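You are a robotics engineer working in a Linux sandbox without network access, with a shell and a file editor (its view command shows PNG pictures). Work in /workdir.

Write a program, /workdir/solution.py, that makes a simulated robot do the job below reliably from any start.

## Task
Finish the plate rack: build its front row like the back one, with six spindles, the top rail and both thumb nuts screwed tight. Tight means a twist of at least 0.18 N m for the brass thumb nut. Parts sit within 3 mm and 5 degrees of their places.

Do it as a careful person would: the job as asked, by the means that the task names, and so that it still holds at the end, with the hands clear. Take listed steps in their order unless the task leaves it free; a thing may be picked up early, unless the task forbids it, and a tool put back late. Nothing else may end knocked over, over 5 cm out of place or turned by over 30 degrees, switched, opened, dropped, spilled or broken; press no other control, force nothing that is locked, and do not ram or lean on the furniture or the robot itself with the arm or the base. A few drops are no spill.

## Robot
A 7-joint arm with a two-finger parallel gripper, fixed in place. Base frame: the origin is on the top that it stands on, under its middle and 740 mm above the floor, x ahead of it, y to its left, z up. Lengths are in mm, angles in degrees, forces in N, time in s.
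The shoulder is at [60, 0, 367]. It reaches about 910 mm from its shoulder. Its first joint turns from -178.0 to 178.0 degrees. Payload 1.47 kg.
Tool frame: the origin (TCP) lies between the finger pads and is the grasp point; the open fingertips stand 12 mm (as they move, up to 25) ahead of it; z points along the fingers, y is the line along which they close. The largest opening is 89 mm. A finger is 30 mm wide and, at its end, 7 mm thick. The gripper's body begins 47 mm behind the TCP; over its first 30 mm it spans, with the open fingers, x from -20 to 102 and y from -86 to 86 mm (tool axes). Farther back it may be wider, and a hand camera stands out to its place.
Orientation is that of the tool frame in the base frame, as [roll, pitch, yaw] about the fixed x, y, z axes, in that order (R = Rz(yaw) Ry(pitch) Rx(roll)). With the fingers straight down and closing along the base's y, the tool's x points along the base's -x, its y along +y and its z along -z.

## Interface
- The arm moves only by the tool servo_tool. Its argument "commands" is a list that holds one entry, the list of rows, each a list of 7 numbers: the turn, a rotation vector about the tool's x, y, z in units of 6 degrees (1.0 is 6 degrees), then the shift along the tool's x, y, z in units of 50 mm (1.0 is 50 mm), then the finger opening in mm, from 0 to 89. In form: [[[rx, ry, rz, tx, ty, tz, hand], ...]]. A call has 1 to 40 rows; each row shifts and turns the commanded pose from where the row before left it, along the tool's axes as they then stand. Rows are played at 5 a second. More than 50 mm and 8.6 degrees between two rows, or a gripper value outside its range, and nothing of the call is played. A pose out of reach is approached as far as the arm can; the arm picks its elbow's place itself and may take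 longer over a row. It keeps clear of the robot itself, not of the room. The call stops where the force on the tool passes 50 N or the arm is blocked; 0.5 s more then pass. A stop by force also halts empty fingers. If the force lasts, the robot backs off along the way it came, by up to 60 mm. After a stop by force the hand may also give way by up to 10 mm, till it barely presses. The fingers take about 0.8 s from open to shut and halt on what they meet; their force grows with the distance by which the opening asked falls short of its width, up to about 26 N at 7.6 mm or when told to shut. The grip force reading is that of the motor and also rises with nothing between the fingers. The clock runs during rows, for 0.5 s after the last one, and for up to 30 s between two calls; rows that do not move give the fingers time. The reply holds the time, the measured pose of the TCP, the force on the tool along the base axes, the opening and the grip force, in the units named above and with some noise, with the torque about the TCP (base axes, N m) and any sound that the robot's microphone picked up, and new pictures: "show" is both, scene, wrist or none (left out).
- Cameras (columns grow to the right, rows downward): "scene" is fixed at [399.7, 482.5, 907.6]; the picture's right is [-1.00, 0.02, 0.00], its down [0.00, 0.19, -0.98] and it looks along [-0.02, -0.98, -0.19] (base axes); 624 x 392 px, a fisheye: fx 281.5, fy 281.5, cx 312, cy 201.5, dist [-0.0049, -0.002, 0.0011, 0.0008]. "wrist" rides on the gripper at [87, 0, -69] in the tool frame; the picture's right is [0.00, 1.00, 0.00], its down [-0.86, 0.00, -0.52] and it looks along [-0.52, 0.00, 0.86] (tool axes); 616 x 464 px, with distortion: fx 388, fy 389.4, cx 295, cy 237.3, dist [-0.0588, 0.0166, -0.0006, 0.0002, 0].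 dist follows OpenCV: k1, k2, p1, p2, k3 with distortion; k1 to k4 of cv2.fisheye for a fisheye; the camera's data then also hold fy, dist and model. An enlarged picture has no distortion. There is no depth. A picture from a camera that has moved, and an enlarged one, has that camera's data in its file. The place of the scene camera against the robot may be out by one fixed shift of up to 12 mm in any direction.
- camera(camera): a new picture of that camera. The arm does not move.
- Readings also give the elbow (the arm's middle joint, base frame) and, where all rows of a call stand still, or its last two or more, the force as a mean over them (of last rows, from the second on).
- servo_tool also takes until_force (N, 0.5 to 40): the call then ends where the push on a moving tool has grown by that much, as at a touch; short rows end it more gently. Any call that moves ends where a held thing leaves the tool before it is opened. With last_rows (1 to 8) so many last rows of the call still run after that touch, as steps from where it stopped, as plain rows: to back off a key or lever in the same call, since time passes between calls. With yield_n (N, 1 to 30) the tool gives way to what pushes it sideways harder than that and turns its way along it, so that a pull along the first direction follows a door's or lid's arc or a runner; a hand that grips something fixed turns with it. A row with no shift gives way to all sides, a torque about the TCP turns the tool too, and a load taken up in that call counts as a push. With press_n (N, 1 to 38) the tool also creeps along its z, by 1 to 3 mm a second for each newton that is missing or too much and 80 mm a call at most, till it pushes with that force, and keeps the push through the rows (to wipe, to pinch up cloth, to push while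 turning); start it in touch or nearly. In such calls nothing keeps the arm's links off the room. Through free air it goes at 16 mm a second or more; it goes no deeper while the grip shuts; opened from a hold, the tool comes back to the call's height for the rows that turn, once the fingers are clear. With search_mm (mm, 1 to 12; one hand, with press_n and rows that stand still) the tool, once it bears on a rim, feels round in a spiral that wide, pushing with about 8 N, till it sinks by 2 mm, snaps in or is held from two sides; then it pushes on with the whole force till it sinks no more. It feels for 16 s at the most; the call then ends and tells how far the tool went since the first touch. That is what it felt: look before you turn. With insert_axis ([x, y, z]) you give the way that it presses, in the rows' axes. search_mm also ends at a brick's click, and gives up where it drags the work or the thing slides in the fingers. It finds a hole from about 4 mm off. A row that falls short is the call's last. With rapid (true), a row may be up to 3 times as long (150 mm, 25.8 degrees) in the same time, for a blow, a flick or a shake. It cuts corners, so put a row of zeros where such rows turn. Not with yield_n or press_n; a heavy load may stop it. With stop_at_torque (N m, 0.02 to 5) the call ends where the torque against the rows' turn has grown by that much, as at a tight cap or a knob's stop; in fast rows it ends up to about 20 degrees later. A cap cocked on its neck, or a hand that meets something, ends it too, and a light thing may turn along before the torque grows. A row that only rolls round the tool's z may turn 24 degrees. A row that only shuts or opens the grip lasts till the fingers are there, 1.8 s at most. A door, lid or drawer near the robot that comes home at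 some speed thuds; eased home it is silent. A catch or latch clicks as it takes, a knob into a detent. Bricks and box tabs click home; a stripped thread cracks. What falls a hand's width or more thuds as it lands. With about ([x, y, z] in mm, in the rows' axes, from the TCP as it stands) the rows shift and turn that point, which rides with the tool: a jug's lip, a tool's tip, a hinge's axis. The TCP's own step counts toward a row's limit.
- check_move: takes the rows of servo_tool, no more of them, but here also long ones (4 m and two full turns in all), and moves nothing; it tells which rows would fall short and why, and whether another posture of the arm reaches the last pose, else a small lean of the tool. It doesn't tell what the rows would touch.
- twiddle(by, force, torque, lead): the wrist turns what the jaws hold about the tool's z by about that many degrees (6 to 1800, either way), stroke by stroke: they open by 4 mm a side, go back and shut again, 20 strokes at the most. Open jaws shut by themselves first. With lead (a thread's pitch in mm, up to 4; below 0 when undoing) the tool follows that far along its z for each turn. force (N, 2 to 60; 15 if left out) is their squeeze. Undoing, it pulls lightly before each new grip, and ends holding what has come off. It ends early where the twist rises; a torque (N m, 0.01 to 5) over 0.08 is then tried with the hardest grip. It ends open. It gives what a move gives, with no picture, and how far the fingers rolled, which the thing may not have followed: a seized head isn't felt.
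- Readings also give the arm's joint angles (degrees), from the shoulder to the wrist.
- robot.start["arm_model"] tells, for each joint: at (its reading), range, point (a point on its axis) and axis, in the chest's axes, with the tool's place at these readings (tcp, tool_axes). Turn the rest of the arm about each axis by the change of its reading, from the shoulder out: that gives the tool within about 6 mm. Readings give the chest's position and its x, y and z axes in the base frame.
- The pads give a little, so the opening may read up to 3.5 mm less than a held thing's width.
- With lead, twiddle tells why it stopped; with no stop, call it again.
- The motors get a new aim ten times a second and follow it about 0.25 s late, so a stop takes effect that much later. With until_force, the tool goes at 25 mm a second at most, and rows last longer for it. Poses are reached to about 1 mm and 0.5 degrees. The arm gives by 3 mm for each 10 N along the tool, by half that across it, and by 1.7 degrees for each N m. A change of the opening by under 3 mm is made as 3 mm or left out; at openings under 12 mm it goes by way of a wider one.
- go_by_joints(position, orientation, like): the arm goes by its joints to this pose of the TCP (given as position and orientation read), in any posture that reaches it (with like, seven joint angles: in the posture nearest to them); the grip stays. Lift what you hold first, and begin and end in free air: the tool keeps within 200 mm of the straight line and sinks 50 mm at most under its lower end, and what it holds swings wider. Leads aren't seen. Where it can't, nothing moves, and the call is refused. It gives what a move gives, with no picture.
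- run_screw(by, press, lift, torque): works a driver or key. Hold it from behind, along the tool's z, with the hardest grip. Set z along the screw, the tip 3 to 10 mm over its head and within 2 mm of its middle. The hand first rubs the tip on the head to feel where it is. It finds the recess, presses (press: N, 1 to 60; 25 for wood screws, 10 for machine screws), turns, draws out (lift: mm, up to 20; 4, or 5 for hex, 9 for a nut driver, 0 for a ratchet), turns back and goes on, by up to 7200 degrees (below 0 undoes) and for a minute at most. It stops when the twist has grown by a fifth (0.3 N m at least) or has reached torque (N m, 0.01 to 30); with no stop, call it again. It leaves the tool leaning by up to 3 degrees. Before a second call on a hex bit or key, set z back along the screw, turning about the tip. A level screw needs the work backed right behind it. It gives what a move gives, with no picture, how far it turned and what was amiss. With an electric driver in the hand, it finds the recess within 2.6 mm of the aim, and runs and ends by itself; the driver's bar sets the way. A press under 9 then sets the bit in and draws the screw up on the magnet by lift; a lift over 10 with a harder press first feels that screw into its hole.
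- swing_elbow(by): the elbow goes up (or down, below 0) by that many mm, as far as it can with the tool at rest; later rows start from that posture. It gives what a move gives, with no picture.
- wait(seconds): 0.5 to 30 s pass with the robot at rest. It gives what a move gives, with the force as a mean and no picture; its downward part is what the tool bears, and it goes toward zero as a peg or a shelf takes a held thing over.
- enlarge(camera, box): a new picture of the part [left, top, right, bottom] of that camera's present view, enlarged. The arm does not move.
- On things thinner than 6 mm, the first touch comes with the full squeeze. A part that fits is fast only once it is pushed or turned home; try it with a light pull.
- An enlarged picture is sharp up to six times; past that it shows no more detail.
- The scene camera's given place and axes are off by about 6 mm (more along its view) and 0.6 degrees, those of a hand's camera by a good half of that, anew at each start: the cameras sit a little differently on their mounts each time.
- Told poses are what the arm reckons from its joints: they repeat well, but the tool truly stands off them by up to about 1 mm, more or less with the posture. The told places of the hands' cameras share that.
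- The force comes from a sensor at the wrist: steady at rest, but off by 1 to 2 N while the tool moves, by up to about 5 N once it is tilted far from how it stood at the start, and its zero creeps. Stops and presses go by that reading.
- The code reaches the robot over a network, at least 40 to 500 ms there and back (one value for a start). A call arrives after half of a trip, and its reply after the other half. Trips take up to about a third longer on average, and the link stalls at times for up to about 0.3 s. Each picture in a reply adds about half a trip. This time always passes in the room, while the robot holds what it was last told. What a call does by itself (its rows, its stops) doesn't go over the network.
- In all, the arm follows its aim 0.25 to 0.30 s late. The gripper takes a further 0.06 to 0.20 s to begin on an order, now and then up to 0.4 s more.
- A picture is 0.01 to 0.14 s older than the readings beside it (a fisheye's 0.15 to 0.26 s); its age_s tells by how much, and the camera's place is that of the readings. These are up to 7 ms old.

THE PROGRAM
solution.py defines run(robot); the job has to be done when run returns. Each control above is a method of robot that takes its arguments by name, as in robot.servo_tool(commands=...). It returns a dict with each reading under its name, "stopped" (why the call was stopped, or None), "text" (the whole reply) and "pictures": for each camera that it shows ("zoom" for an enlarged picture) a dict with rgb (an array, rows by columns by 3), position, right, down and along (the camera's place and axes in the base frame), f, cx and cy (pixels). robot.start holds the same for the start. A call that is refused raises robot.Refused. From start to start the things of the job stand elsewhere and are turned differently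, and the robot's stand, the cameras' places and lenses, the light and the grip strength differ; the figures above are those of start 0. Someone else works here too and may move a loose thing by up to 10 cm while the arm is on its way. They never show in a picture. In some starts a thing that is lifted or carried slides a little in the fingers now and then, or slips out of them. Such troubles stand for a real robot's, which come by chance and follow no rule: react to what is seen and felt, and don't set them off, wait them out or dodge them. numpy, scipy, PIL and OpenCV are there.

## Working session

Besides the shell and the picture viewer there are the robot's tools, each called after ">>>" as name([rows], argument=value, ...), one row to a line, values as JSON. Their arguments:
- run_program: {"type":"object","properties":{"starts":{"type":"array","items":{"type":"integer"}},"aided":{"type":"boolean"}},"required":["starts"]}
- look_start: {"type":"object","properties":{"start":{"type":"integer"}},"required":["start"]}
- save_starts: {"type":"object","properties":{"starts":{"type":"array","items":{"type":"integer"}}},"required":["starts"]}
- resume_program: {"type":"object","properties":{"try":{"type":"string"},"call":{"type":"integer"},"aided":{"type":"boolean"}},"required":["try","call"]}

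Start 0 reads:
time_s: 0.0
position: [349.5, 403.6, 455.2]
orientation: [-180.0, 0.0, 180.0]
ft_force: [0.0, 0.0, 0.0]
ft_torque: [0.0, 0.0, 0.0]
opening: 88.9
finger_force: 0.1
joint angles: [48.8, 4.0, 5.8, 91.2, -0.4, 84.9, -125.3]
elbow: [104.1, 57.9, 656.0]
chest position: [0.1, -0.1, 366.9]
chest axes: [[1.0, 0.0, 0.0], [0.0, 1.0, 0.0], [0.0, 0.0, 1.0]]
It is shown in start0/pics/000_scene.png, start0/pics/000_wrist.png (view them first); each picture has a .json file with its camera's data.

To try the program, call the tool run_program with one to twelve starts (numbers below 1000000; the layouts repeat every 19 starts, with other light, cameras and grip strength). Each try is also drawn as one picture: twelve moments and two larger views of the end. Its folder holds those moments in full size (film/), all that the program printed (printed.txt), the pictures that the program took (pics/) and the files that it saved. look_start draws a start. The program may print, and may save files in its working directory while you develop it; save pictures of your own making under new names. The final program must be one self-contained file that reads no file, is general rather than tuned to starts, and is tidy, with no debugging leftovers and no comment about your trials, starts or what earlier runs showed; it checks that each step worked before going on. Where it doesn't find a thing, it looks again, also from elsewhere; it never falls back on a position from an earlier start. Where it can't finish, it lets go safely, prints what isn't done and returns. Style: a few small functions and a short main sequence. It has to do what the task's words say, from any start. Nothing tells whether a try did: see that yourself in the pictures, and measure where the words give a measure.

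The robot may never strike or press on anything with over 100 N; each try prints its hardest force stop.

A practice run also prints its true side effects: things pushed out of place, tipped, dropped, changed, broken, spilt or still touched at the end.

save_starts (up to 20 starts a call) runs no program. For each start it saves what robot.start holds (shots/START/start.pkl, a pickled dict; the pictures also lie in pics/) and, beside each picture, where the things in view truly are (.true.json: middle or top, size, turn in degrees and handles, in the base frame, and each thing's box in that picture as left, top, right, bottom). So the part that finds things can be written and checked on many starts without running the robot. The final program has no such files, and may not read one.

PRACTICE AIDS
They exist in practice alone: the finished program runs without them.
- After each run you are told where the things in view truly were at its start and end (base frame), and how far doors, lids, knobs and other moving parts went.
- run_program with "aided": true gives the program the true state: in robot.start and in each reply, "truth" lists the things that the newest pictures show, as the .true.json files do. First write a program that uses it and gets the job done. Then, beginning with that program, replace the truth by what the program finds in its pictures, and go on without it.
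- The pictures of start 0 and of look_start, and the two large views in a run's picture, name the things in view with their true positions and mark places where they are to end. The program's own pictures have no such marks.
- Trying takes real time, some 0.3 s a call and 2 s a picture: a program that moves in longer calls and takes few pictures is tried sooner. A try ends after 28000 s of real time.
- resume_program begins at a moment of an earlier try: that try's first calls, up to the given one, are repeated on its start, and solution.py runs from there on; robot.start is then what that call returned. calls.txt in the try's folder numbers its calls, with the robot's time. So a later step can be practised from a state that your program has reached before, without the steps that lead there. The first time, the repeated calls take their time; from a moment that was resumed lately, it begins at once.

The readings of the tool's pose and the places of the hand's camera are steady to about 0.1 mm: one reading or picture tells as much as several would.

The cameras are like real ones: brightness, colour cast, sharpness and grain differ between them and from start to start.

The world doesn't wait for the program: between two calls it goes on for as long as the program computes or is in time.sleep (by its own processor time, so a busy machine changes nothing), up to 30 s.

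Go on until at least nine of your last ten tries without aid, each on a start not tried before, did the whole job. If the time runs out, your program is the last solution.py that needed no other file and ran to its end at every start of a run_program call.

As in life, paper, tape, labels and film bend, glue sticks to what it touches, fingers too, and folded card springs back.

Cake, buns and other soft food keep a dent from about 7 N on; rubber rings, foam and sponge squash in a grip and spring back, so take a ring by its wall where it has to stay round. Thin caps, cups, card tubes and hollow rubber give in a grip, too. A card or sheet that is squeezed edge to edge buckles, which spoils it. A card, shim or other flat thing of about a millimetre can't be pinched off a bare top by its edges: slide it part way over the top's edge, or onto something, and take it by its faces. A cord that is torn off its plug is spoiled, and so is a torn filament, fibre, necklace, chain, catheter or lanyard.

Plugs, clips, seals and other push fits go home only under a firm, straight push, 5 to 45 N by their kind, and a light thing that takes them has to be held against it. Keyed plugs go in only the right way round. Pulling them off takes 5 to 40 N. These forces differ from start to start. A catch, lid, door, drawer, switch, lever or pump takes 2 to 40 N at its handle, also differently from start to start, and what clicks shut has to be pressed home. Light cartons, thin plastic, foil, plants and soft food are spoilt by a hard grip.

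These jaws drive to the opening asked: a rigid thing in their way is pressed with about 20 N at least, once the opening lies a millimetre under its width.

```bash
cd /workdir; ls -laR . | head -50; cat start0/pics/*.json; nproc; free -g; python3 -c "import cv2, numpy, scipy; print(cv2.__version__, numpy.__version__, scipy.__version__)"
```

```text
.:
total 16
drwxr-xr-x  4 agent agent 4096 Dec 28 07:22 .
drwxr-xr-x 22 root  root  4096 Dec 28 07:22 ..
drwxr-xr-x  2 agent agent 4096 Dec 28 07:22 pics
drwxr-xr-x  3 agent agent 4096 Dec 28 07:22 start0

./pics:
total 8
drwxr-xr-x 2 agent agent 4096 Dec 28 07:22 .
drwxr-xr-x 4 agent agent 4096 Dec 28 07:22 ..

./start0:
total 12
drwxr-xr-x 3 agent agent 4096 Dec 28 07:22 .
drwxr-xr-x 4 agent agent 4096 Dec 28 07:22 ..
drwxr-xr-x 2 agent agent 4096 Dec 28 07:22 pics

./start0/pics:
total 696
drwxr-xr-x 2 agent agent   4096 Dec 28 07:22 .
drwxr-xr-x 3 agent agent   4096 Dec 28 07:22 ..
-rw-r--r-- 1 agent agent    270 Jan  1  1970 000_scene.json
-rw-r--r-- 1 agent agent 344567 Jan  1  1970 000_scene.png
-rw-r--r-- 1 agent agent    271 Jan  1  1970 000_wrist.json
-rw-r--r-- 1 agent agent 345566 Jan  1  1970 000_wrist.png
{"position": [399.7, 482.5, 907.6], "right": [-0.9998, 0.019, 0.0], "down": [0.0037, 0.1934, -0.9811], "along": [-0.0187, -0.9809, -0.1934], "f": 281.5, "cx": 312.0, "cy": 201.5, "fy": 281.5, "dist": [-0.0049, -0.002, 0.0011, 0.0008], "model": "fisheye", "age_s": 0.233}{"position": [264.0, 404.2, 524.5], "right": [-0.0008, 1.0, 0.0007], "down": [0.8558, 0.0002, 0.5172], "along": [0.5172, 0.0011, -0.8558], "f": 388.0, "cx": 295.0, "cy": 237.3, "fy": 389.4, "dist": [-0.0588, 0.0166, -0.0006, 0.0002, 0], "model": "radial", "age_s": 0.034}2
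               total        used        free      shared  buff/cache   available
Mem:               3           0           3           0           0           3
Swap:              0           0           0
4.12.0 2.3.5 1.16.1
```

View /workdir/start0/pics/000_scene.png

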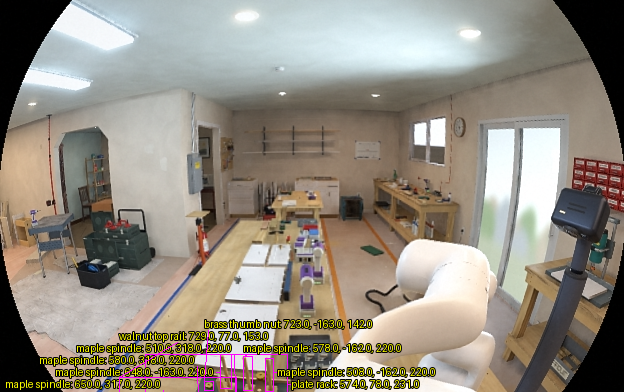

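View /workdir/start0/pics/000_wrist.png

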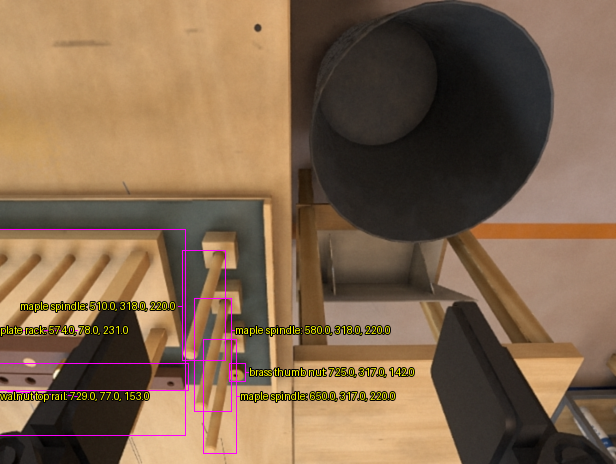

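>>> save_starts(starts=[0,1,2,3,4,5,6,7,8,9,10,11,12,13,14,15,16,17,18])

```text
shots/0: start.pkl, pics/000_scene.true.json, pics/000_wrist.true.json
shots/1: start.pkl, pics/000_scene.true.json, pics/000_wrist.true.json
shots/2: start.pkl, pics/000_scene.true.json, pics/000_wrist.true.json
shots/3: start.pkl, pics/000_scene.true.json, pics/000_wrist.true.json
shots/4: start.pkl, pics/000_scene.true.json, pics/000_wrist.true.json
shots/5: start.pkl, pics/000_scene.true.json, pics/000_wrist.true.json
shots/6: start.pkl, pics/000_scene.true.json, pics/000_wrist.true.json
shots/7: start.pkl, pics/000_scene.true.json, pics/000_wrist.true.json
shots/8: start.pkl, pics/000_scene.true.json, pics/000_wrist.true.json
shots/9: start.pkl, pics/000_scene.true.json, pics/000_wrist.true.json
shots/10: start.pkl, pics/000_scene.true.json, pics/000_wrist.true.json
shots/11: start.pkl, pics/000_scene.true.json, pics/000_wrist.true.json
shots/12: start.pkl, pics/000_scene.true.json, pics/000_wrist.true.json
shots/13: start.pkl, pics/000_scene.true.json, pics/000_wrist.true.json
shots/14: start.pkl, pics/000_scene.true.json, pics/000_wrist.true.json
shots/15: start.pkl, pics/000_scene.true.json, pics/000_wrist.true.json
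shots/16: start.pkl, pics/000_scene.true.json, pics/000_wrist.true.json
shots/17: start.pkl, pics/000_scene.true.json, pics/000_wrist.true.json
shots/18: start.pkl, pics/000_scene.true.json, pics/000_wrist.true.json
```

>>> look_start(start=1)

```text
time_s: 0.0
position: [377.9, 148.4, 451.8]
orientation: [180.0, 0.0, -180.0]
ft_force: [0.0, 0.0, 0.0]
ft_torque: [0.0, 0.0, 0.0]
opening: 88.9
finger_force: 0.0
joint angles: [63.6, -29.0, -28.8, 119.7, -13.5, 86.4, -141.2]
elbow: [37.1, -102.2, 646.0]
chest position: [-0.1, -0.1, 366.8]
chest axes: [[1.0, -0.0002, 0.0], [0.0002, 1.0, 0.0], [0.0, 0.0, 1.0]]
pictures: runs/002_start1/pics/000_scene.png, runs/002_start1/pics/000_wrist.png
```

```bash
cd /workdir; cat shots/0/pics/000_scene.true.json; echo; cat shots/0/pics/000_wrist.true.json; echo; python3 -c "
import pickle
d=pickle.load(open('shots/0/start.pkl','rb'))
for k,v in d.items():
    if k!='pictures': print(k, repr(v))
for k,v in d['pictures'].items():
    print(k,{a:(b if a!='rgb' else b.shape) for a,b in v.items()})
"; ls shots/0/pics
```

```text
{"time_s": 0.0, "things": [{"name": "plate rack", "centre": [574.0, 78.0, 231.0], "size": [340.0, 170.0, 194.0], "yaw": 90.0, "tilt": 0, "foot_top_z": [134.0, 328.0], "box": [145, 354, 287, 509]}, {"name": "maple spindle", "centre": [648.0, -163.0, 220.0], "size": [12.0, 12.0, 172.0], "yaw": 90.0, "tilt": 0, "foot_top_z": [134.0, 306.0], "box": [220, 354, 231, 388]}, {"name": "maple spindle", "centre": [578.0, -162.0, 220.0], "size": [12.0, 12.0, 172.0], "yaw": 90.0, "tilt": 0, "foot_top_z": [134.0, 306.0], "box": [243, 356, 252, 390]}, {"name": "maple spindle", "centre": [508.0, -162.0, 220.0], "size": [12.0, 12.0, 172.0], "yaw": 90.0, "tilt": 0, "foot_top_z": [134.0, 306.0], "box": [265, 358, 273, 391]}, {"name":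 "maple spindle", "centre": [650.0, 317.0, 220.0], "size": [12.0, 12.0, 172.0], "yaw": 90.0, "tilt": 0, "foot_top_z": [134.0, 306.0], "box": [167, 494, 177, 500]}, {"name": "maple spindle", "centre": [580.0, 318.0, 220.0], "size": [12.0, 12.0, 172.0], "yaw": 90.0, "tilt": 0, "foot_top_z": [134.0, 306.0], "box": [201, 503, 211, 508]}, {"name": "maple spindle", "centre": [510.0, 318.0, 220.0], "size": [12.0, 12.0, 172.0], "yaw": 90.0, "tilt": 0, "foot_top_z": [134.0, 306.0], "box": [238, 510, 247, 515]}, {"name": "walnut top rail", "centre": [729.0, 77.0, 153.0], "size": [330.0, 28.0, 18.0], "yaw": 90.0, "tilt": 0, "foot_top_z": [144.0, 162.0], "box": [119, 377, 236, 501]}, {"name": "brass thumb nut", "centre": [723.0, -163.0, 142.0], "size": [25.0, 25.0, 16.0], "yaw": 90.0, "tilt": 0, "foot_top_z": [134.0, 150.0], "box": [204, 381, 213, 390]}, {"name": "brass thumb nut", "centre": [725.0, 317.0, 142.0], "size": [25.0, 25.0, 16.0], "yaw": 90.0, "tilt": 0, "foot_top_z": [134.0, 150.0]}]}
{"time_s": 0.0, "things": [{"name": "plate rack", "centre": [574.0, 78.0, 231.0], "size": [340.0, 170.0, 194.0], "yaw": 90.0, "tilt": 0, "foot_top_z": [134.0, 328.0], "box": [-30, 229, 185, 435]}, {"name": "maple spindle", "centre": [648.0, -163.0, 220.0], "size": [12.0, 12.0, 172.0], "yaw": 90.0, "tilt": 0, "foot_top_z": [134.0, 306.0]}, {"name": "maple spindle", "centre": [578.0, -162.0, 220.0], "size": [12.0, 12.0, 172.0], "yaw": 90.0, "tilt": 0, "foot_top_z": [134.0, 306.0]}, {"name": "maple spindle", "centre": [508.0, -162.0, 220.0], "size": [12.0, 12.0, 172.0], "yaw": 90.0, "tilt": 0, "foot_top_z": [134.0, 306.0]}, {"name": "maple spindle", "centre": [650.0, 317.0, 220.0], "size": [12.0, 12.0, 172.0], "yaw": 90.0, "tilt": 0, "foot_top_z": [134.0, 306.0], "box": [203, 339, 236, 453]},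 {"name": "maple spindle", "centre": [580.0, 318.0, 220.0], "size": [12.0, 12.0, 172.0], "yaw": 90.0, "tilt": 0, "foot_top_z": [134.0, 306.0], "box": [194, 298, 231, 411]}, {"name": "maple spindle", "centre": [510.0, 318.0, 220.0], "size": [12.0, 12.0, 172.0], "yaw": 90.0, "tilt": 0, "foot_top_z": [134.0, 306.0], "box": [182, 250, 225, 360]}, {"name": "walnut top rail", "centre": [729.0, 77.0, 153.0], "size": [330.0, 28.0, 18.0], "yaw": 90.0, "tilt": 0, "foot_top_z": [144.0, 162.0], "box": [-29, 363, 188, 390]}, {"name": "brass thumb nut", "centre": [723.0, -163.0, 142.0], "size": [25.0, 25.0, 16.0], "yaw": 90.0, "tilt": 0, "foot_top_z": [134.0, 150.0]}, {"name": "brass thumb nut", "centre": [725.0, 317.0, 142.0], "size": [25.0, 25.0, 16.0], "yaw": 90.0, "tilt": 0, "foot_top_z": [134.0, 150.0], "box": [229, 363, 245, 381]}]}
stopped None
text 'time_s: 0.0\nposition: [349.5, 403.6, 455.2]\norientation: [-180.0, 0.0, 180.0]\nft_force: [0.0, 0.0, 0.0]\nft_torque: [0.0, 0.0, 0.0]\nopening: 88.9\nfinger_force: 0.1\njoint angles: [48.8, 4.0, 5.8, 91.2, -0.4, 84.9, -125.3]\nelbow: [104.1, 57.9, 656.0]\nchest position: [0.1, -0.1, 366.9]\nchest axes: [[1.0, 0.0, 0.0], [0.0, 1.0, 0.0], [0.0, 0.0, 1.0]]'
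time_s 0.0
position [349.5, 403.6, 455.2]
orientation [-180.0, 0.0, 180.0]
ft_force [0.0, 0.0, 0.0]
ft_torque [0.0, 0.0, 0.0]
opening 88.9
finger_force 0.1
joint angles [48.8, 4.0, 5.8, 91.2, -0.4, 84.9, -125.3]
elbow [104.1, 57.9, 656.0]
chest position [0.1, -0.1, 366.9]
chest axes [[1.0, 0.0, 0.0], [0.0, 1.0, 0.0], [0.0, 0.0, 1.0]]
arm_model {'at': [48.83, 4.01, 5.82, 91.17, -0.42, 84.86, -125.32], 'range': [[-175.0, 175.0], [-116.0, 118.0], [-175.0, 175.0], [-3.0, 181.0], [-175.0, 175.0], [-95.0, 178.0], [-175.0, 175.0]], 'point': [[60.0, 0.0, 0.0], [60.0, 0.0, 0.0], [73.5, 15.4, 292.3], [103.8, 58.2, 288.7], [305.5, 341.8, 335.0], [305.5, 341.8, 335.0], [349.5, 403.8, 238.0]], 'axis': [[0.0, 0.0, 1.0], [-0.7528, 0.6583, 0.0], [0.0461, 0.0527, 0.9975], [-0.8155, 0.5787, 0.0071], [0.5759, 0.8126, -0.09], [-0.8159, 0.5782, -0.0002], [0.0, -0.0005, -1.0]], 'slides': [False, False, False, False, False, False, False], 'tcp': [349.5, 403.7, 88.2], 'tool_axes': [[-1.0, 0.0, 0.0], [0.0, 1.0, -0.0005], [0.0, -0.0005, -1.0]]}
scene {'position': array([399.7, 482.5, 907.6]), 'right': array([-0.9998,  0.019 ,  0.    ]), 'down': array([ 0.0037,  0.1934, -0.9811]), 'along': array([-0.0187, -0.9809, -0.1934]), 'f': 281.5, 'cx': 312.0, 'cy': 201.5, 'fy': 281.5, 'dist': array([-0.0049, -0.002 ,  0.0011,  0.0008]), 'model': 'fisheye', 'age_s': 0.233, 'rgb': (392, 624, 3)}
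wrist {'position': array([264. , 404.2, 524.5]), 'right': array([-8.e-04,  1.e+00,  7.e-04]), 'down': array([8.558e-01, 2.000e-04, 5.172e-01]), 'along': array([ 0.5172,  0.0011, -0.8558]), 'f': 388.0, 'cx': 295.0, 'cy': 237.3, 'fy': 389.4, 'dist': array([-0.0588,  0.0166, -0.0006,  0.0002,  0.    ]), 'model': 'radial', 'age_s': 0.034, 'rgb': (464, 616, 3)}
000_scene.json
000_scene.png
000_scene.true.json
000_wrist.json
000_wrist.png
000_wrist.true.json
```

View /workdir/runs/002_start1/pics/000_wrist.png

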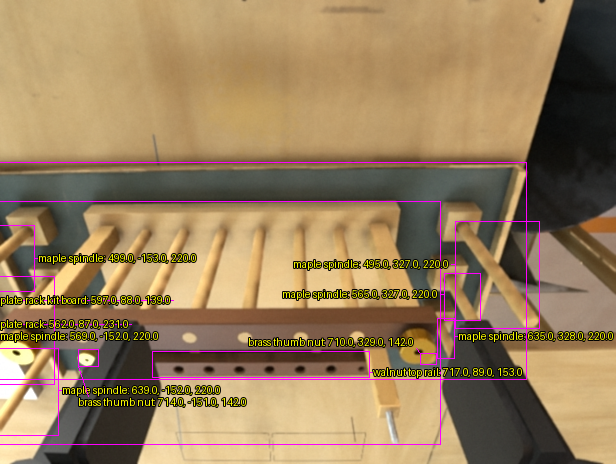

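View /workdir/runs/002_start1/pics/000_scene.png

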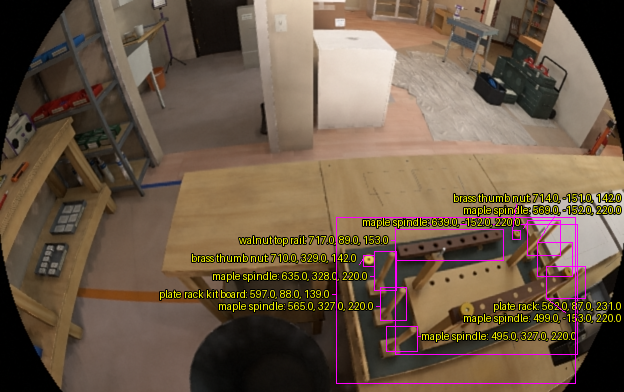

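```bash
cd /workdir; python3 -c "
import pickle, json
import numpy as np
from PIL import Image
for s in range(19):
    d=pickle.load(open(f'shots/{s}/start.pkl','rb'))
    th={}
    for c in ['scene','wrist']:
        for t in json.load(open(f'shots/{s}/pics/000_{c}.true.json'))['things']:
            th[(t['name'],tuple(t['centre']))]=t
    print(s,d['position'],d['orientation'],d['joint angles'], 'scene',d['pictures']['scene']['position'], d['pictures']['scene'].get('model'), d['pictures']['wrist']['f'],d['pictures']['wrist']['rgb'].shape)
    for k,t in th.items():
        if t['name']!='maple spindle' or s<3: print('    ',t['name'],t['centre'],t['size'],t['yaw'],t['foot_top_z'])
for c in ['scene','wrist']:
    ims=[Image.fromarray(pickle.load(open(f'shots/{s}/start.pkl','rb'))['pictures'][c]['rgb']).resize((400,300)) for s in range(19)]
    M=Image.new('RGB',(2000,1200))
    for i,im in enumerate(ims): M.paste(im,((i%5)*400,(i//5)*300))
    M.save(f'pics/all_{c}.png')
"
```

```text
0 [349.5, 403.6, 455.2] [-180.0, 0.0, 180.0] [48.8, 4.0, 5.8, 91.2, -0.4, 84.9, -125.3] scene [399.7 482.5 907.6] fisheye 388.0 (464, 616, 3)
     plate rack [574.0, 78.0, 231.0] [340.0, 170.0, 194.0] 90.0 [134.0, 328.0]
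     maple spindle [648.0, -163.0, 220.0] [12.0, 12.0, 172.0] 90.0 [134.0, 306.0]
     maple spindle [578.0, -162.0, 220.0] [12.0, 12.0, 172.0] 90.0 [134.0, 306.0]
     maple spindle [508.0, -162.0, 220.0] [12.0, 12.0, 172.0] 90.0 [134.0, 306.0]
     maple spindle [650.0, 317.0, 220.0] [12.0, 12.0, 172.0] 90.0 [134.0, 306.0]
     maple spindle [580.0, 318.0, 220.0] [12.0, 12.0, 172.0] 90.0 [134.0, 306.0]
     maple spindle [510.0, 318.0, 220.0] [12.0, 12.0, 172.0] 90.0 [134.0, 306.0]
     walnut top rail [729.0, 77.0, 153.0] [330.0, 28.0, 18.0] 90.0 [144.0, 162.0]
     brass thumb nut [723.0, -163.0, 142.0] [25.0, 25.0, 16.0] 90.0 [134.0, 150.0]
     brass thumb nut [725.0, 317.0, 142.0] [25.0, 25.0, 16.0] 90.0 [134.0, 150.0]
1 [377.9, 148.4, 451.8] [180.0, 0.0, -180.0] [63.6, -29.0, -28.8, 119.7, -13.5, 86.4, -141.2] scene [411.4 498.9 737.3] fisheye 388.0 (464, 616, 3)
     plate rack [562.0, 87.0, 231.0] [340.0, 170.0, 194.0] 91.0 [134.0, 328.0]
     maple spindle [639.0, -152.0, 220.0] [12.0, 12.0, 172.0] 91.0 [134.0, 306.0]
     maple spindle [569.0, -152.0, 220.0] [12.0, 12.0, 172.0] 91.0 [134.0, 306.0]
     maple spindle [499.0, -153.0, 220.0] [12.0, 12.0, 172.0] 91.0 [134.0, 306.0]
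     maple spindle [635.0, 328.0, 220.0] [12.0, 12.0, 172.0] 91.0 [134.0, 306.0]
     maple spindle [565.0, 327.0, 220.0] [12.0, 12.0, 172.0] 91.0 [134.0, 306.0]
     maple spindle [495.0, 327.0, 220.0] [12.0, 12.0, 172.0] 91.0 [134.0, 306.0]
     walnut top rail [717.0, 89.0, 153.0] [330.0, 28.0, 18.0] 91.0 [144.0, 162.0]
     brass thumb nut [714.0, -151.0, 142.0] [25.0, 25.0, 16.0] 91.0 [134.0, 150.0]
     brass thumb nut [710.0, 329.0, 142.0] [25.0, 25.0, 16.0] 91.0 [134.0, 150.0]
     plate rack kit board [597.0, 88.0, 139.0] [600.0, 320.0, 38.0] 91.0 [120.0, 158.0]
2 [442.1, 174.5, 366.4] [180.0, 0.0, -179.9] [68.1, -14.4, -39.8, 121.8, -9.7, 69.6, -147.3] scene [  51.  -633.1  625.3] fisheye 388.0 (464, 616, 3)
     plate rack [358.0, 155.0, 111.0] [340.0, 170.0, 194.0] -92.0 [14.0, 208.0]
     maple spindle [292.0, 398.0, 100.0] [12.0, 12.0, 172.0] -92.0 [14.0, 186.0]
     maple spindle [362.0, 395.0, 100.0] [12.0, 12.0, 172.0] -92.0 [14.0, 186.0]
     maple spindle [432.0, 393.0, 100.0] [12.0, 12.0, 172.0] -92.0 [14.0, 186.0]
     maple spindle [275.0, -82.0, 100.0] [12.0, 12.0, 172.0] -92.0 [14.0, 186.0]
     maple spindle [344.0, -84.0, 100.0] [12.0, 12.0, 172.0] -92.0 [14.0, 186.0]
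     maple spindle [414.0, -87.0, 100.0] [12.0, 12.0, 172.0] -92.0 [14.0, 186.0]
     walnut top rail [203.0, 161.0, 33.0] [330.0, 28.0, 18.0] -92.0 [24.0, 42.0]
     brass thumb nut [200.0, -79.0, 22.0] [25.0, 25.0, 16.0] -92.0 [14.0, 30.0]
     plate rack kit board [323.0, 157.0, 19.0] [600.0, 320.0, 38.0] -92.0 [0.0, 38.0]
3 [457.7, 67.1, 309.6] [-180.0, 0.0, 180.0] [88.5, -37.4, -68.0, 129.8, -36.7, 70.6, -140.6] scene [388.3 496.2 778.1] fisheye 388.0 (464, 616, 3)
     plate rack [350.0, 427.0, 111.0] [340.0, 170.0, 194.0] -93.0 [14.0, 208.0]
     walnut top rail [196.0, 435.0, 33.0] [330.0, 28.0, 18.0] -93.0 [24.0, 42.0]
     brass thumb nut [214.0, 674.0, 22.0] [25.0, 25.0, 16.0] -93.0 [14.0, 30.0]
     brass thumb nut [188.0, 195.0, 22.0] [25.0, 25.0, 16.0] -93.0 [14.0, 30.0]
4 [281.9, 367.2, 500.6] [180.0, 0.0, -180.0] [50.5, -8.0, 7.5, 97.0, 1.0, 90.9, -122.1] scene [410.6 489.6 741.1] fisheye 388.0 (464, 616, 3)
     plate rack [583.0, 180.0, 231.0] [340.0, 170.0, 194.0] 91.0 [134.0, 328.0]
     walnut top rail [738.0, 182.0, 153.0] [330.0, 28.0, 18.0] 91.0 [144.0, 162.0]
     brass thumb nut [736.0, -58.0, 142.0] [25.0, 25.0, 16.0] 91.0 [134.0, 150.0]
     brass thumb nut [730.0, 422.0, 142.0] [25.0, 25.0, 16.0] 91.0 [134.0, 150.0]
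5 [306.7, -365.7, 384.5] [-180.0, 0.0, -180.0] [-58.9, -7.2, 2.7, 115.3, 0.4, 71.8, 123.7] scene [401.7 482.4 788.1] fisheye 388.0 (464, 616, 3)
     plate rack [401.0, -331.0, 111.0] [340.0, 170.0, 194.0] 180.0 [14.0, 208.0]
     walnut top rail [401.0, -176.0, 33.0] [330.0, 28.0, 18.0] 180.0 [24.0, 42.0]
     brass thumb nut [641.0, -182.0, 22.0] [25.0, 25.0, 16.0] 180.0 [14.0, 30.0]
     brass thumb nut [161.0, -180.0, 22.0] [25.0, 25.0, 16.0] 180.0 [14.0, 30.0]
     plate rack kit board [401.0, -296.0, 19.0] [600.0, 320.0, 38.0] 180.0 [0.0, 38.0]
6 [145.5, 431.6, 393.6] [180.0, 0.0, -180.0] [72.0, -7.6, 6.4, 114.2, 0.9, 73.4, -101.9] scene [ 224.9 -490.8  616.5] fisheye 388.0 (464, 616, 3)
     plate rack [351.0, 406.0, 111.0] [340.0, 170.0, 194.0] -90.0 [14.0, 208.0]
     walnut top rail [196.0, 407.0, 33.0] [330.0, 28.0, 18.0] -90.0 [24.0, 42.0]
     brass thumb nut [202.0, 647.0, 22.0] [25.0, 25.0, 16.0] -90.0 [14.0, 30.0]
     brass thumb nut [199.0, 167.0, 22.0] [25.0, 25.0, 16.0] -90.0 [14.0, 30.0]
     plate rack kit board [316.0, 406.0, 19.0] [600.0, 320.0, 38.0] -90.0 [0.0, 38.0]
7 [124.1, 355.5, 339.2] [180.0, 0.0, -179.9] [72.1, -21.6, 6.9, 136.1, 2.8, 65.4, -102.8] scene [ 222.8 -482.6  627.8] fisheye 388.0 (464, 616, 3)
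     plate rack [360.0, 366.0, 111.0] [340.0, 170.0, 194.0] -87.0 [14.0, 208.0]
     walnut top rail [205.0, 358.0, 33.0] [330.0, 28.0, 18.0] -87.0 [24.0, 42.0]
     brass thumb nut [198.0, 598.0, 22.0] [25.0, 25.0, 16.0] -87.0 [14.0, 30.0]
     brass thumb nut [222.0, 118.0, 22.0] [25.0, 25.0, 16.0] -87.0 [14.0, 30.0]
     plate rack kit board [325.0, 364.0, 19.0] [600.0, 320.0, 38.0] -87.0 [0.0, 38.0]
8 [450.2, -169.9, 339.9] [180.0, 0.0, 180.0] [-58.4, -10.5, 32.8, 124.3, 6.3, 64.7, 151.3] scene [231.  647.2 777.3] fisheye 388.0 (464, 616, 3)
     plate rack [350.0, 112.0, 111.0] [340.0, 170.0, 194.0] -89.0 [14.0, 208.0]
     walnut top rail [195.0, 109.0, 33.0] [330.0, 28.0, 18.0] -89.0 [24.0, 42.0]
     brass thumb nut [182.0, 330.0, 22.0] [25.0, 25.0, 16.0] -5.0 [14.0, 30.0]
     brass thumb nut [204.0, -131.0, 22.0] [25.0, 25.0, 16.0] -89.0 [14.0, 30.0]
9 [276.9, -423.6, 352.2] [-180.0, 0.0, 180.0] [-63.3, 0.3, 0.4, 112.4, 0.0, 67.3, 117.2] scene [391.  490.7 778.8] fisheye 388.0 (464, 616, 3)
     plate rack [430.0, -377.0, 111.0] [340.0, 170.0, 194.0] -177.0 [14.0, 208.0]
     walnut top rail [423.0, -222.0, 33.0] [330.0, 28.0, 18.0] -177.0 [24.0, 42.0]
     brass thumb nut [660.0, -202.0, 22.0] [25.0, 25.0, 16.0] 35.0 [14.0, 30.0]
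     brass thumb nut [183.0, -238.0, 22.0] [25.0, 25.0, 16.0] -177.0 [14.0, 30.0]
     plate rack kit board [428.0, -342.0, 19.0] [600.0, 320.0, 38.0] -177.0 [0.0, 38.0]
10 [14.8, 392.0, 392.3] [-179.9, 0.0, -180.0] [88.5, -16.4, 7.1, 122.9, 2.1, 73.4, -85.3] scene [225.5 641.6 776.2] fisheye 388.0 (464, 616, 3)
     plate rack [338.0, 428.0, 111.0] [340.0, 170.0, 194.0] -87.0 [14.0, 208.0]
     walnut top rail [183.0, 420.0, 33.0] [330.0, 28.0, 18.0] -87.0 [24.0, 42.0]
     brass thumb nut [186.0, 665.0, 22.0] [25.0, 25.0, 16.0] -60.0 [14.0, 30.0]
     brass thumb nut [200.0, 181.0, 22.0] [25.0, 25.0, 16.0] -87.0 [14.0, 30.0]
11 [390.4, -35.2, 354.1] [-180.0, 0.0, -180.0] [50.8, -42.5, -44.7, 137.2, -29.1, 77.6, -158.6] scene [ 409.4 -497.3  776.1] fisheye 388.0 (464, 616, 3)
     plate rack [427.0, -369.0, 111.0] [340.0, 170.0, 194.0] 178.0 [14.0, 208.0]
     walnut top rail [422.0, -203.0, 33.0] [330.0, 28.0, 18.0] -178.0 [24.0, 42.0]
     brass thumb nut [662.0, -200.0, 22.0] [25.0, 25.0, 16.0] -178.0 [14.0, 30.0]
     brass thumb nut [182.0, -216.0, 22.0] [25.0, 25.0, 16.0] -178.0 [14.0, 30.0]
12 [232.4, 289.3, 416.7] [-180.0, 0.0, -180.0] [51.8, -28.0, 5.8, 128.4, 2.8, 79.5, -123.6] scene [407.4 503.3 895.1] fisheye 388.0 (464, 616, 3)
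     plate rack [582.0, 87.0, 231.0] [340.0, 170.0, 194.0] 87.0 [134.0, 328.0]
     walnut top rail [737.0, 79.0, 153.0] [330.0, 28.0, 18.0] 87.0 [144.0, 162.0]
     brass thumb nut [710.0, -177.0, 142.0] [25.0, 25.0, 16.0] 154.0 [134.0, 150.0]
     brass thumb nut [744.0, 319.0, 142.0] [25.0, 25.0, 16.0] 87.0 [134.0, 150.0]
13 [260.2, 270.8, 322.4] [180.0, 0.0, 180.0] [46.0, -25.9, 6.8, 142.4, 3.3, 63.4, -129.4] scene [411.2 486.5 627.8] fisheye 388.0 (464, 616, 3)
     plate rack [589.0, 2.0, 111.0] [340.0, 170.0, 194.0] -134.0 [14.0, 208.0]
     walnut top rail [477.0, 109.0, 33.0] [330.0, 28.0, 18.0] -134.0 [24.0, 42.0]
     brass thumb nut [629.0, 288.0, 22.0] [25.0, 25.0, 16.0] 123.0 [14.0, 30.0]
     brass thumb nut [315.0, -68.0, 22.0] [25.0, 25.0, 16.0] -134.0 [14.0, 30.0]
14 [310.0, -273.5, 378.2] [-179.9, 0.0, 180.0] [-52.6, -20.9, 4.4, 129.3, 1.6, 71.5, 130.9] scene [390.2 490.7 779.4] fisheye 388.0 (464, 616, 3)
     plate rack [467.0, -317.0, 111.0] [340.0, 170.0, 194.0] -179.0 [14.0, 208.0]
     walnut top rail [466.0, -162.0, 33.0] [330.0, 28.0, 18.0] -179.0 [24.0, 42.0]
     brass thumb nut [724.0, -155.0, 22.0] [25.0, 25.0, 16.0] -76.0 [14.0, 30.0]
     brass thumb nut [226.0, -170.0, 22.0] [25.0, 25.0, 16.0] -179.0 [14.0, 30.0]
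     plate rack kit board [467.0, -282.0, 19.0] [600.0, 320.0, 38.0] -179.0 [0.0, 38.0]
15 [378.4, -10.6, 507.7] [179.9, -0.1, 179.9] [-93.7, -59.4, 41.5, 109.3, 39.4, 116.2, 130.5] scene [ 412.9 -494.1  740.1] fisheye 388.0 (464, 616, 3)
     plate rack [585.0, 88.0, 231.0] [340.0, 170.0, 194.0] 87.0 [134.0, 328.0]
     walnut top rail [740.0, 79.0, 153.0] [330.0, 28.0, 18.0] 87.0 [144.0, 162.0]
     brass thumb nut [721.0, -161.0, 142.0] [25.0, 25.0, 16.0] 87.0 [134.0, 150.0]
     brass thumb nut [749.0, 319.0, 142.0] [25.0, 25.0, 16.0] 87.0 [134.0, 150.0]
16 [460.2, -50.0, 326.9] [180.0, 0.0, -180.0] [-94.0, -51.1, 67.5, 126.4, 46.5, 82.3, 134.6] scene [405.8 483.3 629.1] fisheye 388.0 (464, 616, 3)
     plate rack [550.0, 68.0, 111.0] [340.0, 170.0, 194.0] -135.0 [14.0, 208.0]
     walnut top rail [439.0, 177.0, 33.0] [330.0, 28.0, 18.0] -135.0 [24.0, 42.0]
     brass thumb nut [611.0, 345.0, 22.0] [25.0, 25.0, 16.0] -135.0 [14.0, 30.0]
     brass thumb nut [274.0, 3.0, 22.0] [25.0, 25.0, 16.0] -135.0 [14.0, 30.0]
     plate rack kit board [525.0, 93.0, 19.0] [600.0, 320.0, 38.0] -135.0 [0.0, 38.0]
17 [452.9, 93.9, 319.6] [-180.0, -0.1, -180.0] [91.6, -36.9, -66.6, 128.6, -35.4, 71.8, -137.5] scene [ 62.3 499.2 778.1] fisheye 388.0 (464, 616, 3)
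     plate rack [414.0, 417.0, 111.0] [340.0, 170.0, 194.0] -89.0 [14.0, 208.0]
     walnut top rail [259.0, 415.0, 33.0] [330.0, 28.0, 18.0] -89.0 [24.0, 42.0]
     brass thumb nut [276.0, 636.0, 22.0] [25.0, 25.0, 16.0] 37.0 [14.0, 30.0]
     brass thumb nut [268.0, 175.0, 22.0] [25.0, 25.0, 16.0] -89.0 [14.0, 30.0]
18 [416.9, 200.3, 324.2] [180.0, 0.1, -179.8] [58.6, -12.7, -27.5, 129.3, -6.7, 62.0, -145.4] scene [ 210.5 -636.5  784.2] fisheye 388.0 (464, 616, 3)
     plate rack [344.0, 158.0, 111.0] [340.0, 170.0, 194.0] -89.0 [14.0, 208.0]
     walnut top rail [189.0, 157.0, 33.0] [330.0, 28.0, 18.0] -89.0 [24.0, 42.0]
     brass thumb nut [196.0, -83.0, 22.0] [25.0, 25.0, 16.0] -89.0 [14.0, 30.0]
     plate rack kit board [309.0, 158.0, 19.0] [600.0, 320.0, 38.0] -89.0 [0.0, 38.0]
```

View /workdir/pics/all_wrist.png

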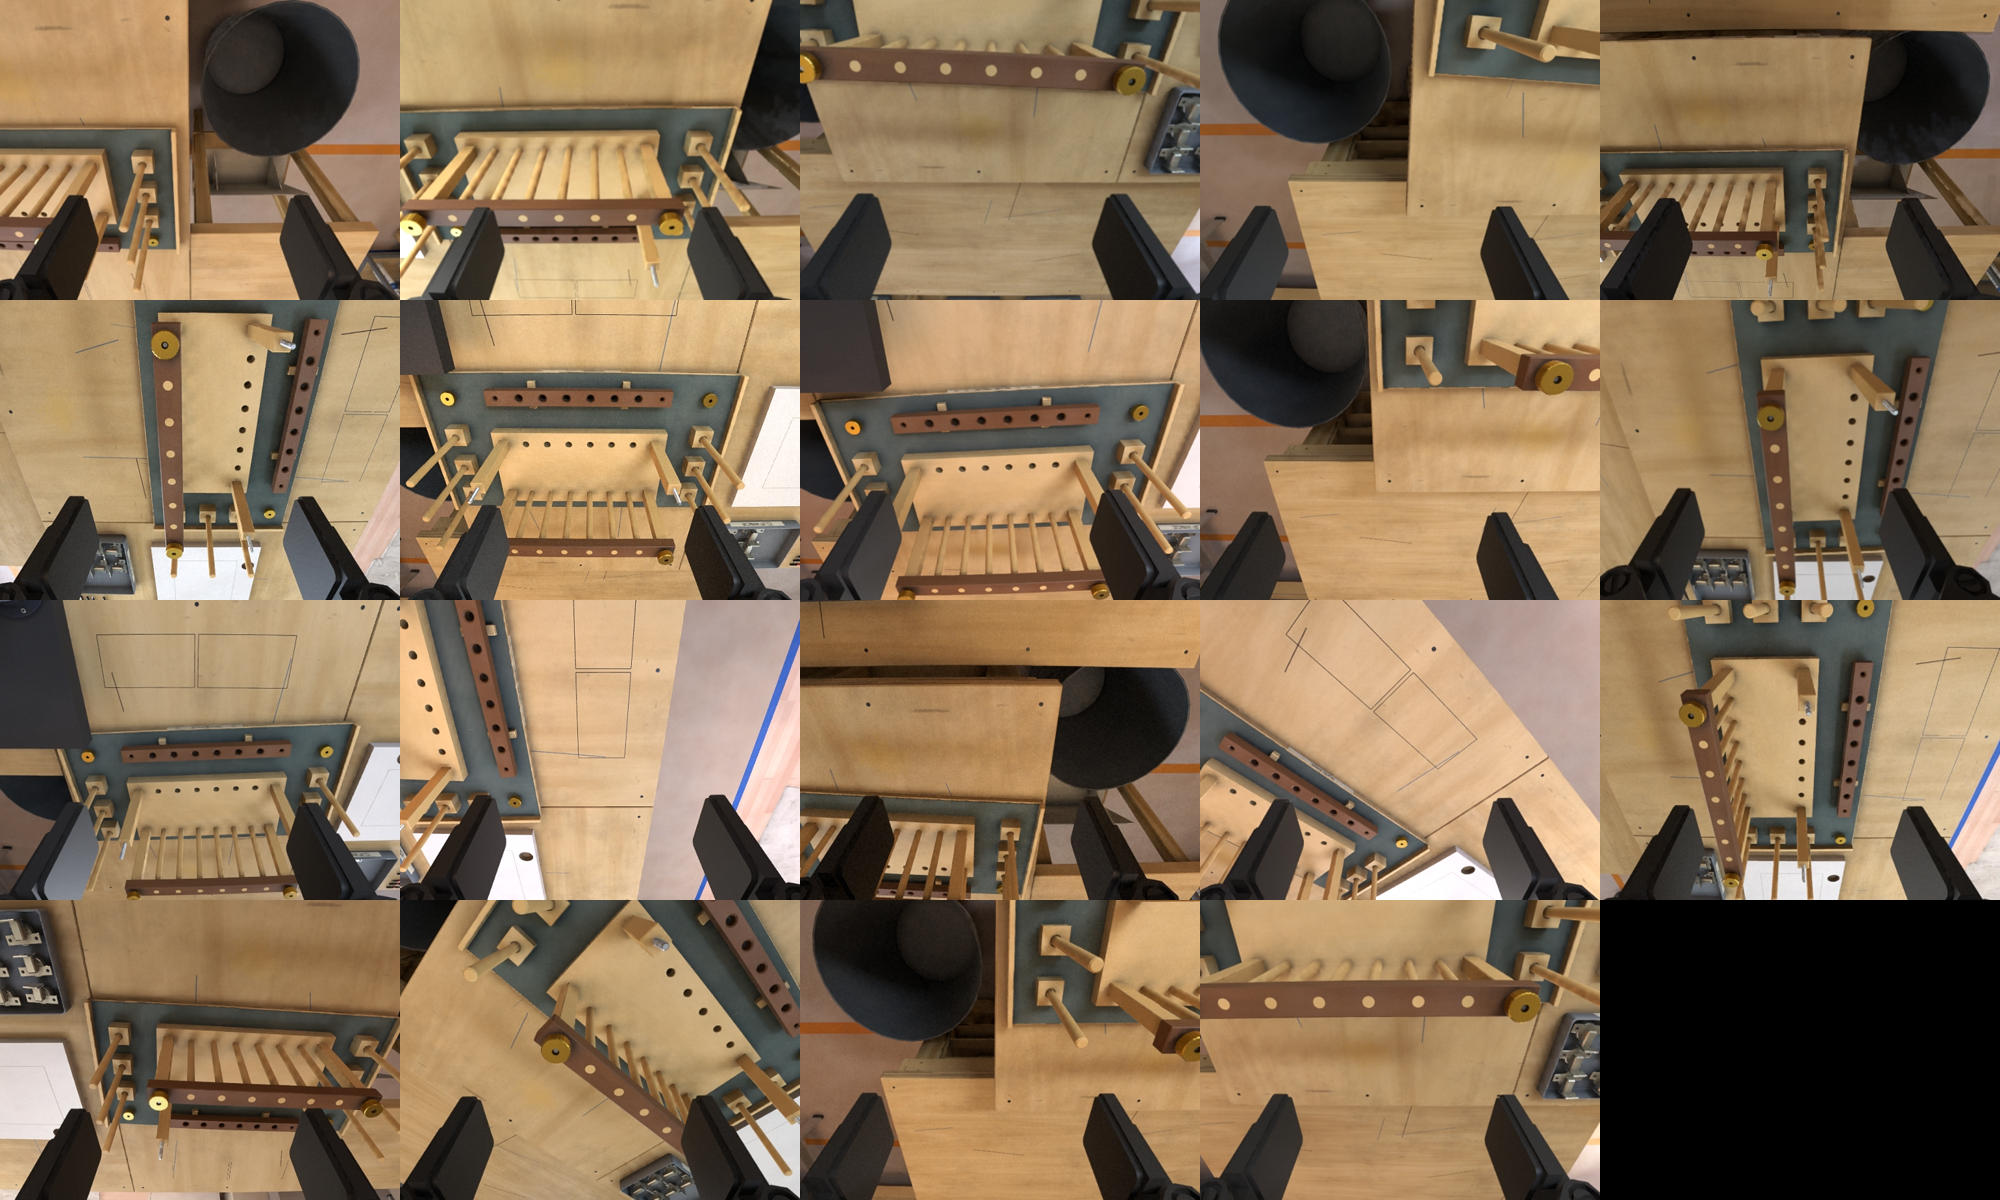

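View /workdir/pics/all_scene.png

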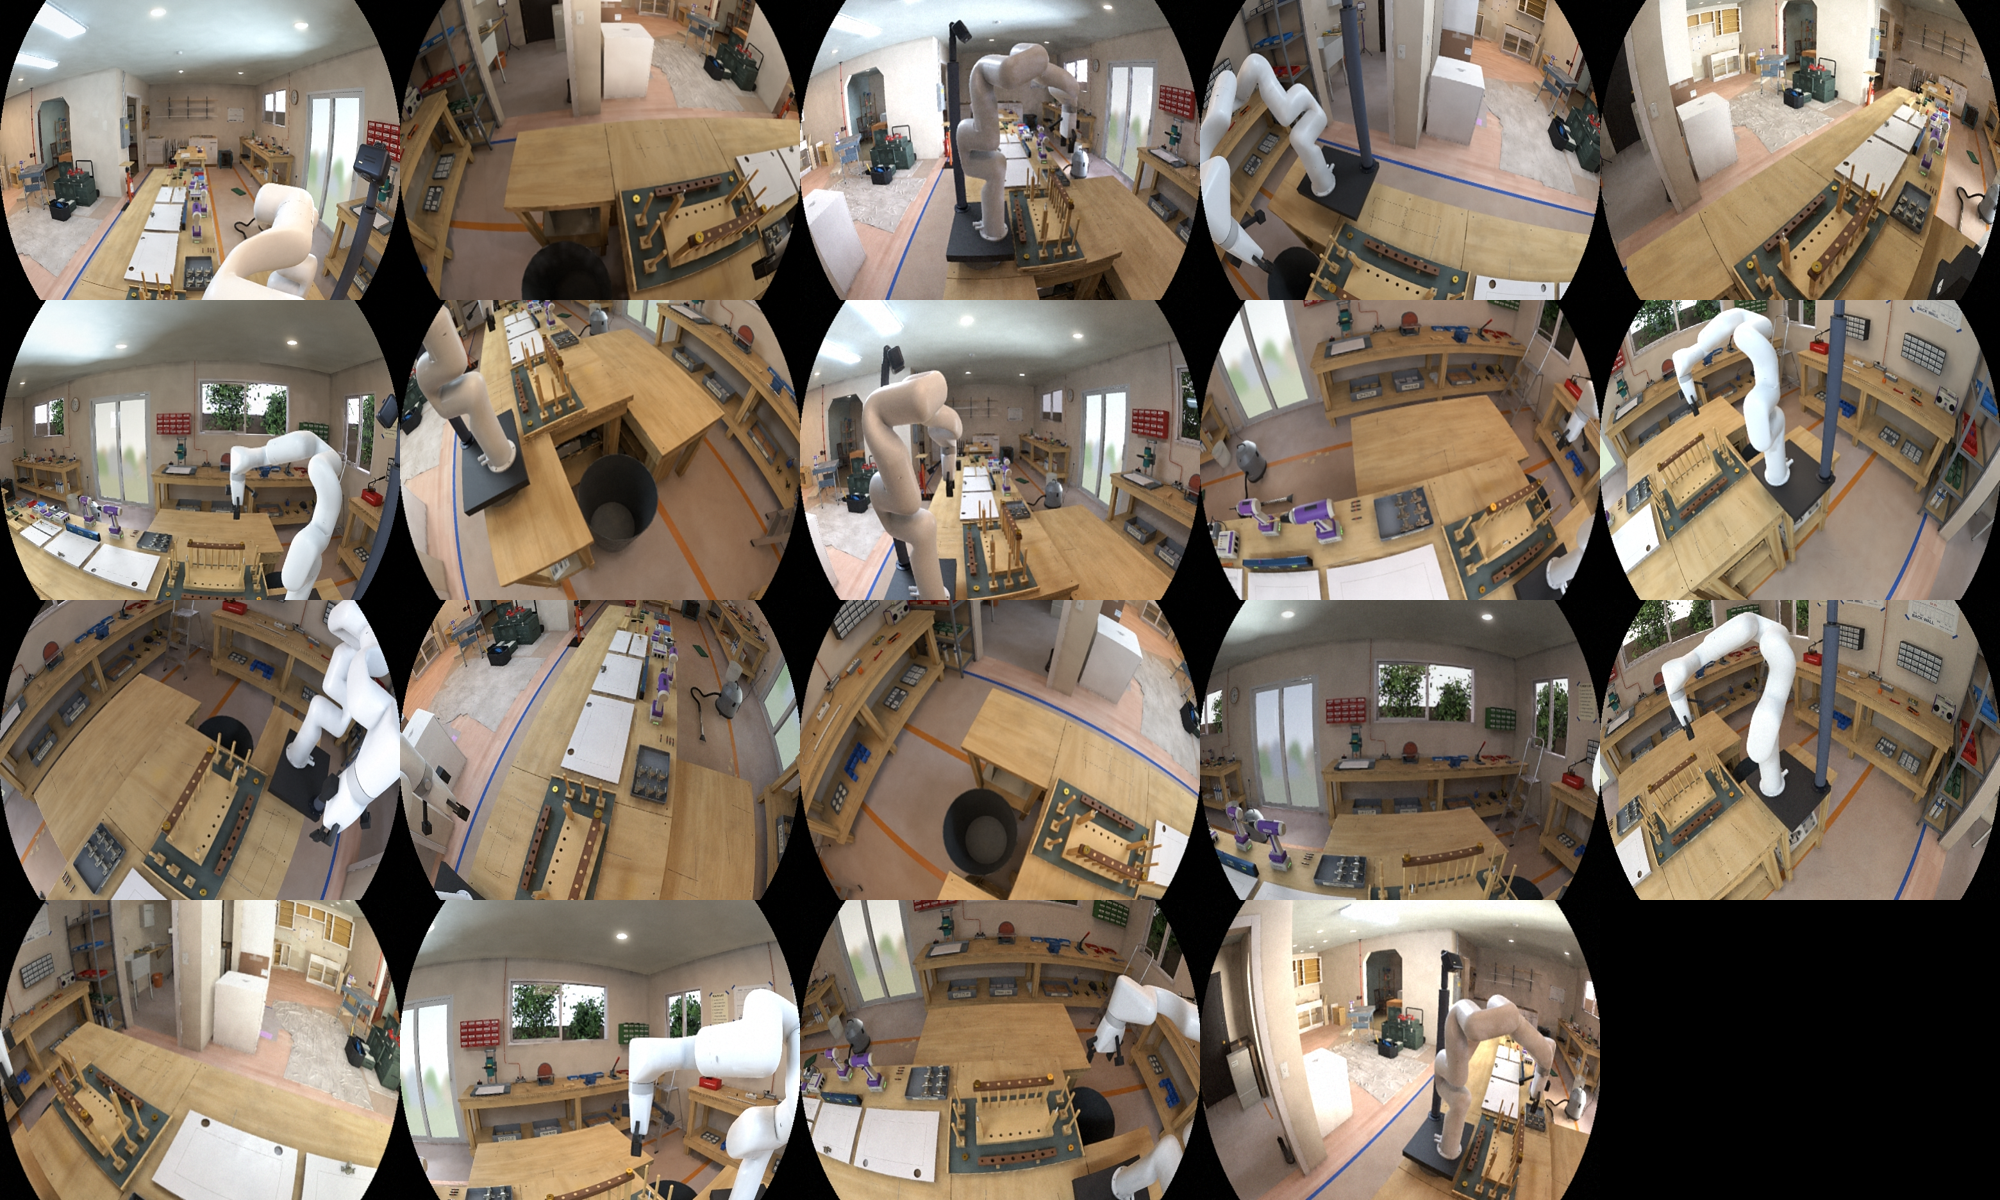

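```bash
mkdir -p /workdir/dev; cd /workdir; cat > dev/base.py <<'EOF'
import numpy as np, cv2, pickle
from scipy.spatial.transform import Rotation as Rot

def rot_of(r): return Rot.from_euler('xyz', r['orientation'], degrees=True).as_matrix()
def down(yaw, lean=0.0):
    a=np.radians(yaw); x=np.array([np.cos(a),np.sin(a),0]); z=np.array([0,0,-1.0])
    return np.column_stack([x,np.cross(z,x),z]) @ Rot.from_euler('y',lean,degrees=True).as_matrix()
def rows_to(p0,R0,p1,R1,hand,step=40,turn=8):
    rv=Rot.from_matrix(R0.T@R1).as_rotvec()
    n=int(max(1,np.ceil(np.linalg.norm(p1-p0)/step),np.ceil(np.degrees(np.linalg.norm(rv))/turn)))
    rows=[];R=R0
    for i in range(n):
        rows.append([*(np.degrees(rv)/n/6),*(R.T@(p1-p0)/n/50),hand])
        R=R@Rot.from_rotvec(rv/n).as_matrix()
    return [[float(v) for v in r] for r in rows]
class Arm:
    def __init__(s,robot):
        s.robot=robot; s.r=robot.start; s.hand=89; s.shots=[]
    @property
    def p(s): return np.array(s.r['position'],float)
    @property
    def R(s): return rot_of(s.r)
    def play(s,rows,**k):
        s.r=s.robot.servo_tool(commands=[rows],**k); return s.r
    def go(s,p,R=None,step=40,**k):
        R=s.R if R is None else R
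        rows=rows_to(s.p,s.R,np.array(p,float),R,s.hand,step)
        for i in range(0,len(rows),40): s.play(rows[i:i+40],**k)
        print('go',np.round(p,1),'->',s.r['position'],s.r['orientation'],s.r['joint angles'],s.r['stopped'],s.r['time_s'])
    def snap(s,box=None,cam='wrist'):
        r=s.robot.camera(camera=cam) if box is None else s.robot.enlarge(camera=cam,box=box)
        pic=list(r['pictures'].values())[0]
        s.shots.append(dict(pic=pic,r={k:v for k,v in s.r.items() if k!='pictures'},box=box))
        return r
EOF
cat dev/base.py > solution.py; cat >> solution.py <<'EOF'
def run(robot):
    a=Arm(robot)
    print(robot.start['truth'])
    c=np.array([351,406,0.]); 
    a.go([200,406,420],down(180))
    r=a.snap(); print(r['text']); print(r.keys()); print(r['truth'])
    a.go([330,406,420],down(180,20))
    r=a.snap()
    a.go([296,406,250],down(180))
    a.snap()
    r=a.snap([200,130,400,280]); print(r['text']); print({k:v for k,v in r['pictures']['zoom'].items() if k!='rgb'}, r['pictures']['zoom']['rgb'].shape)
    a.go([296,256,240],down(180))
    a.snap()
    a.snap([200,250,400,400])
    a.go([406,256,240],down(180))
    a.snap()
    a.snap([200,250,400,400])
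    a.go([220,256,240],down(180))
    a.go([200,226,110],down(180))
    a.snap()
    a.go([200,406,240],down(180))
    pickle.dump(a.shots,open('shots.pkl','wb'))
EOF
```

```text
(no output)
```

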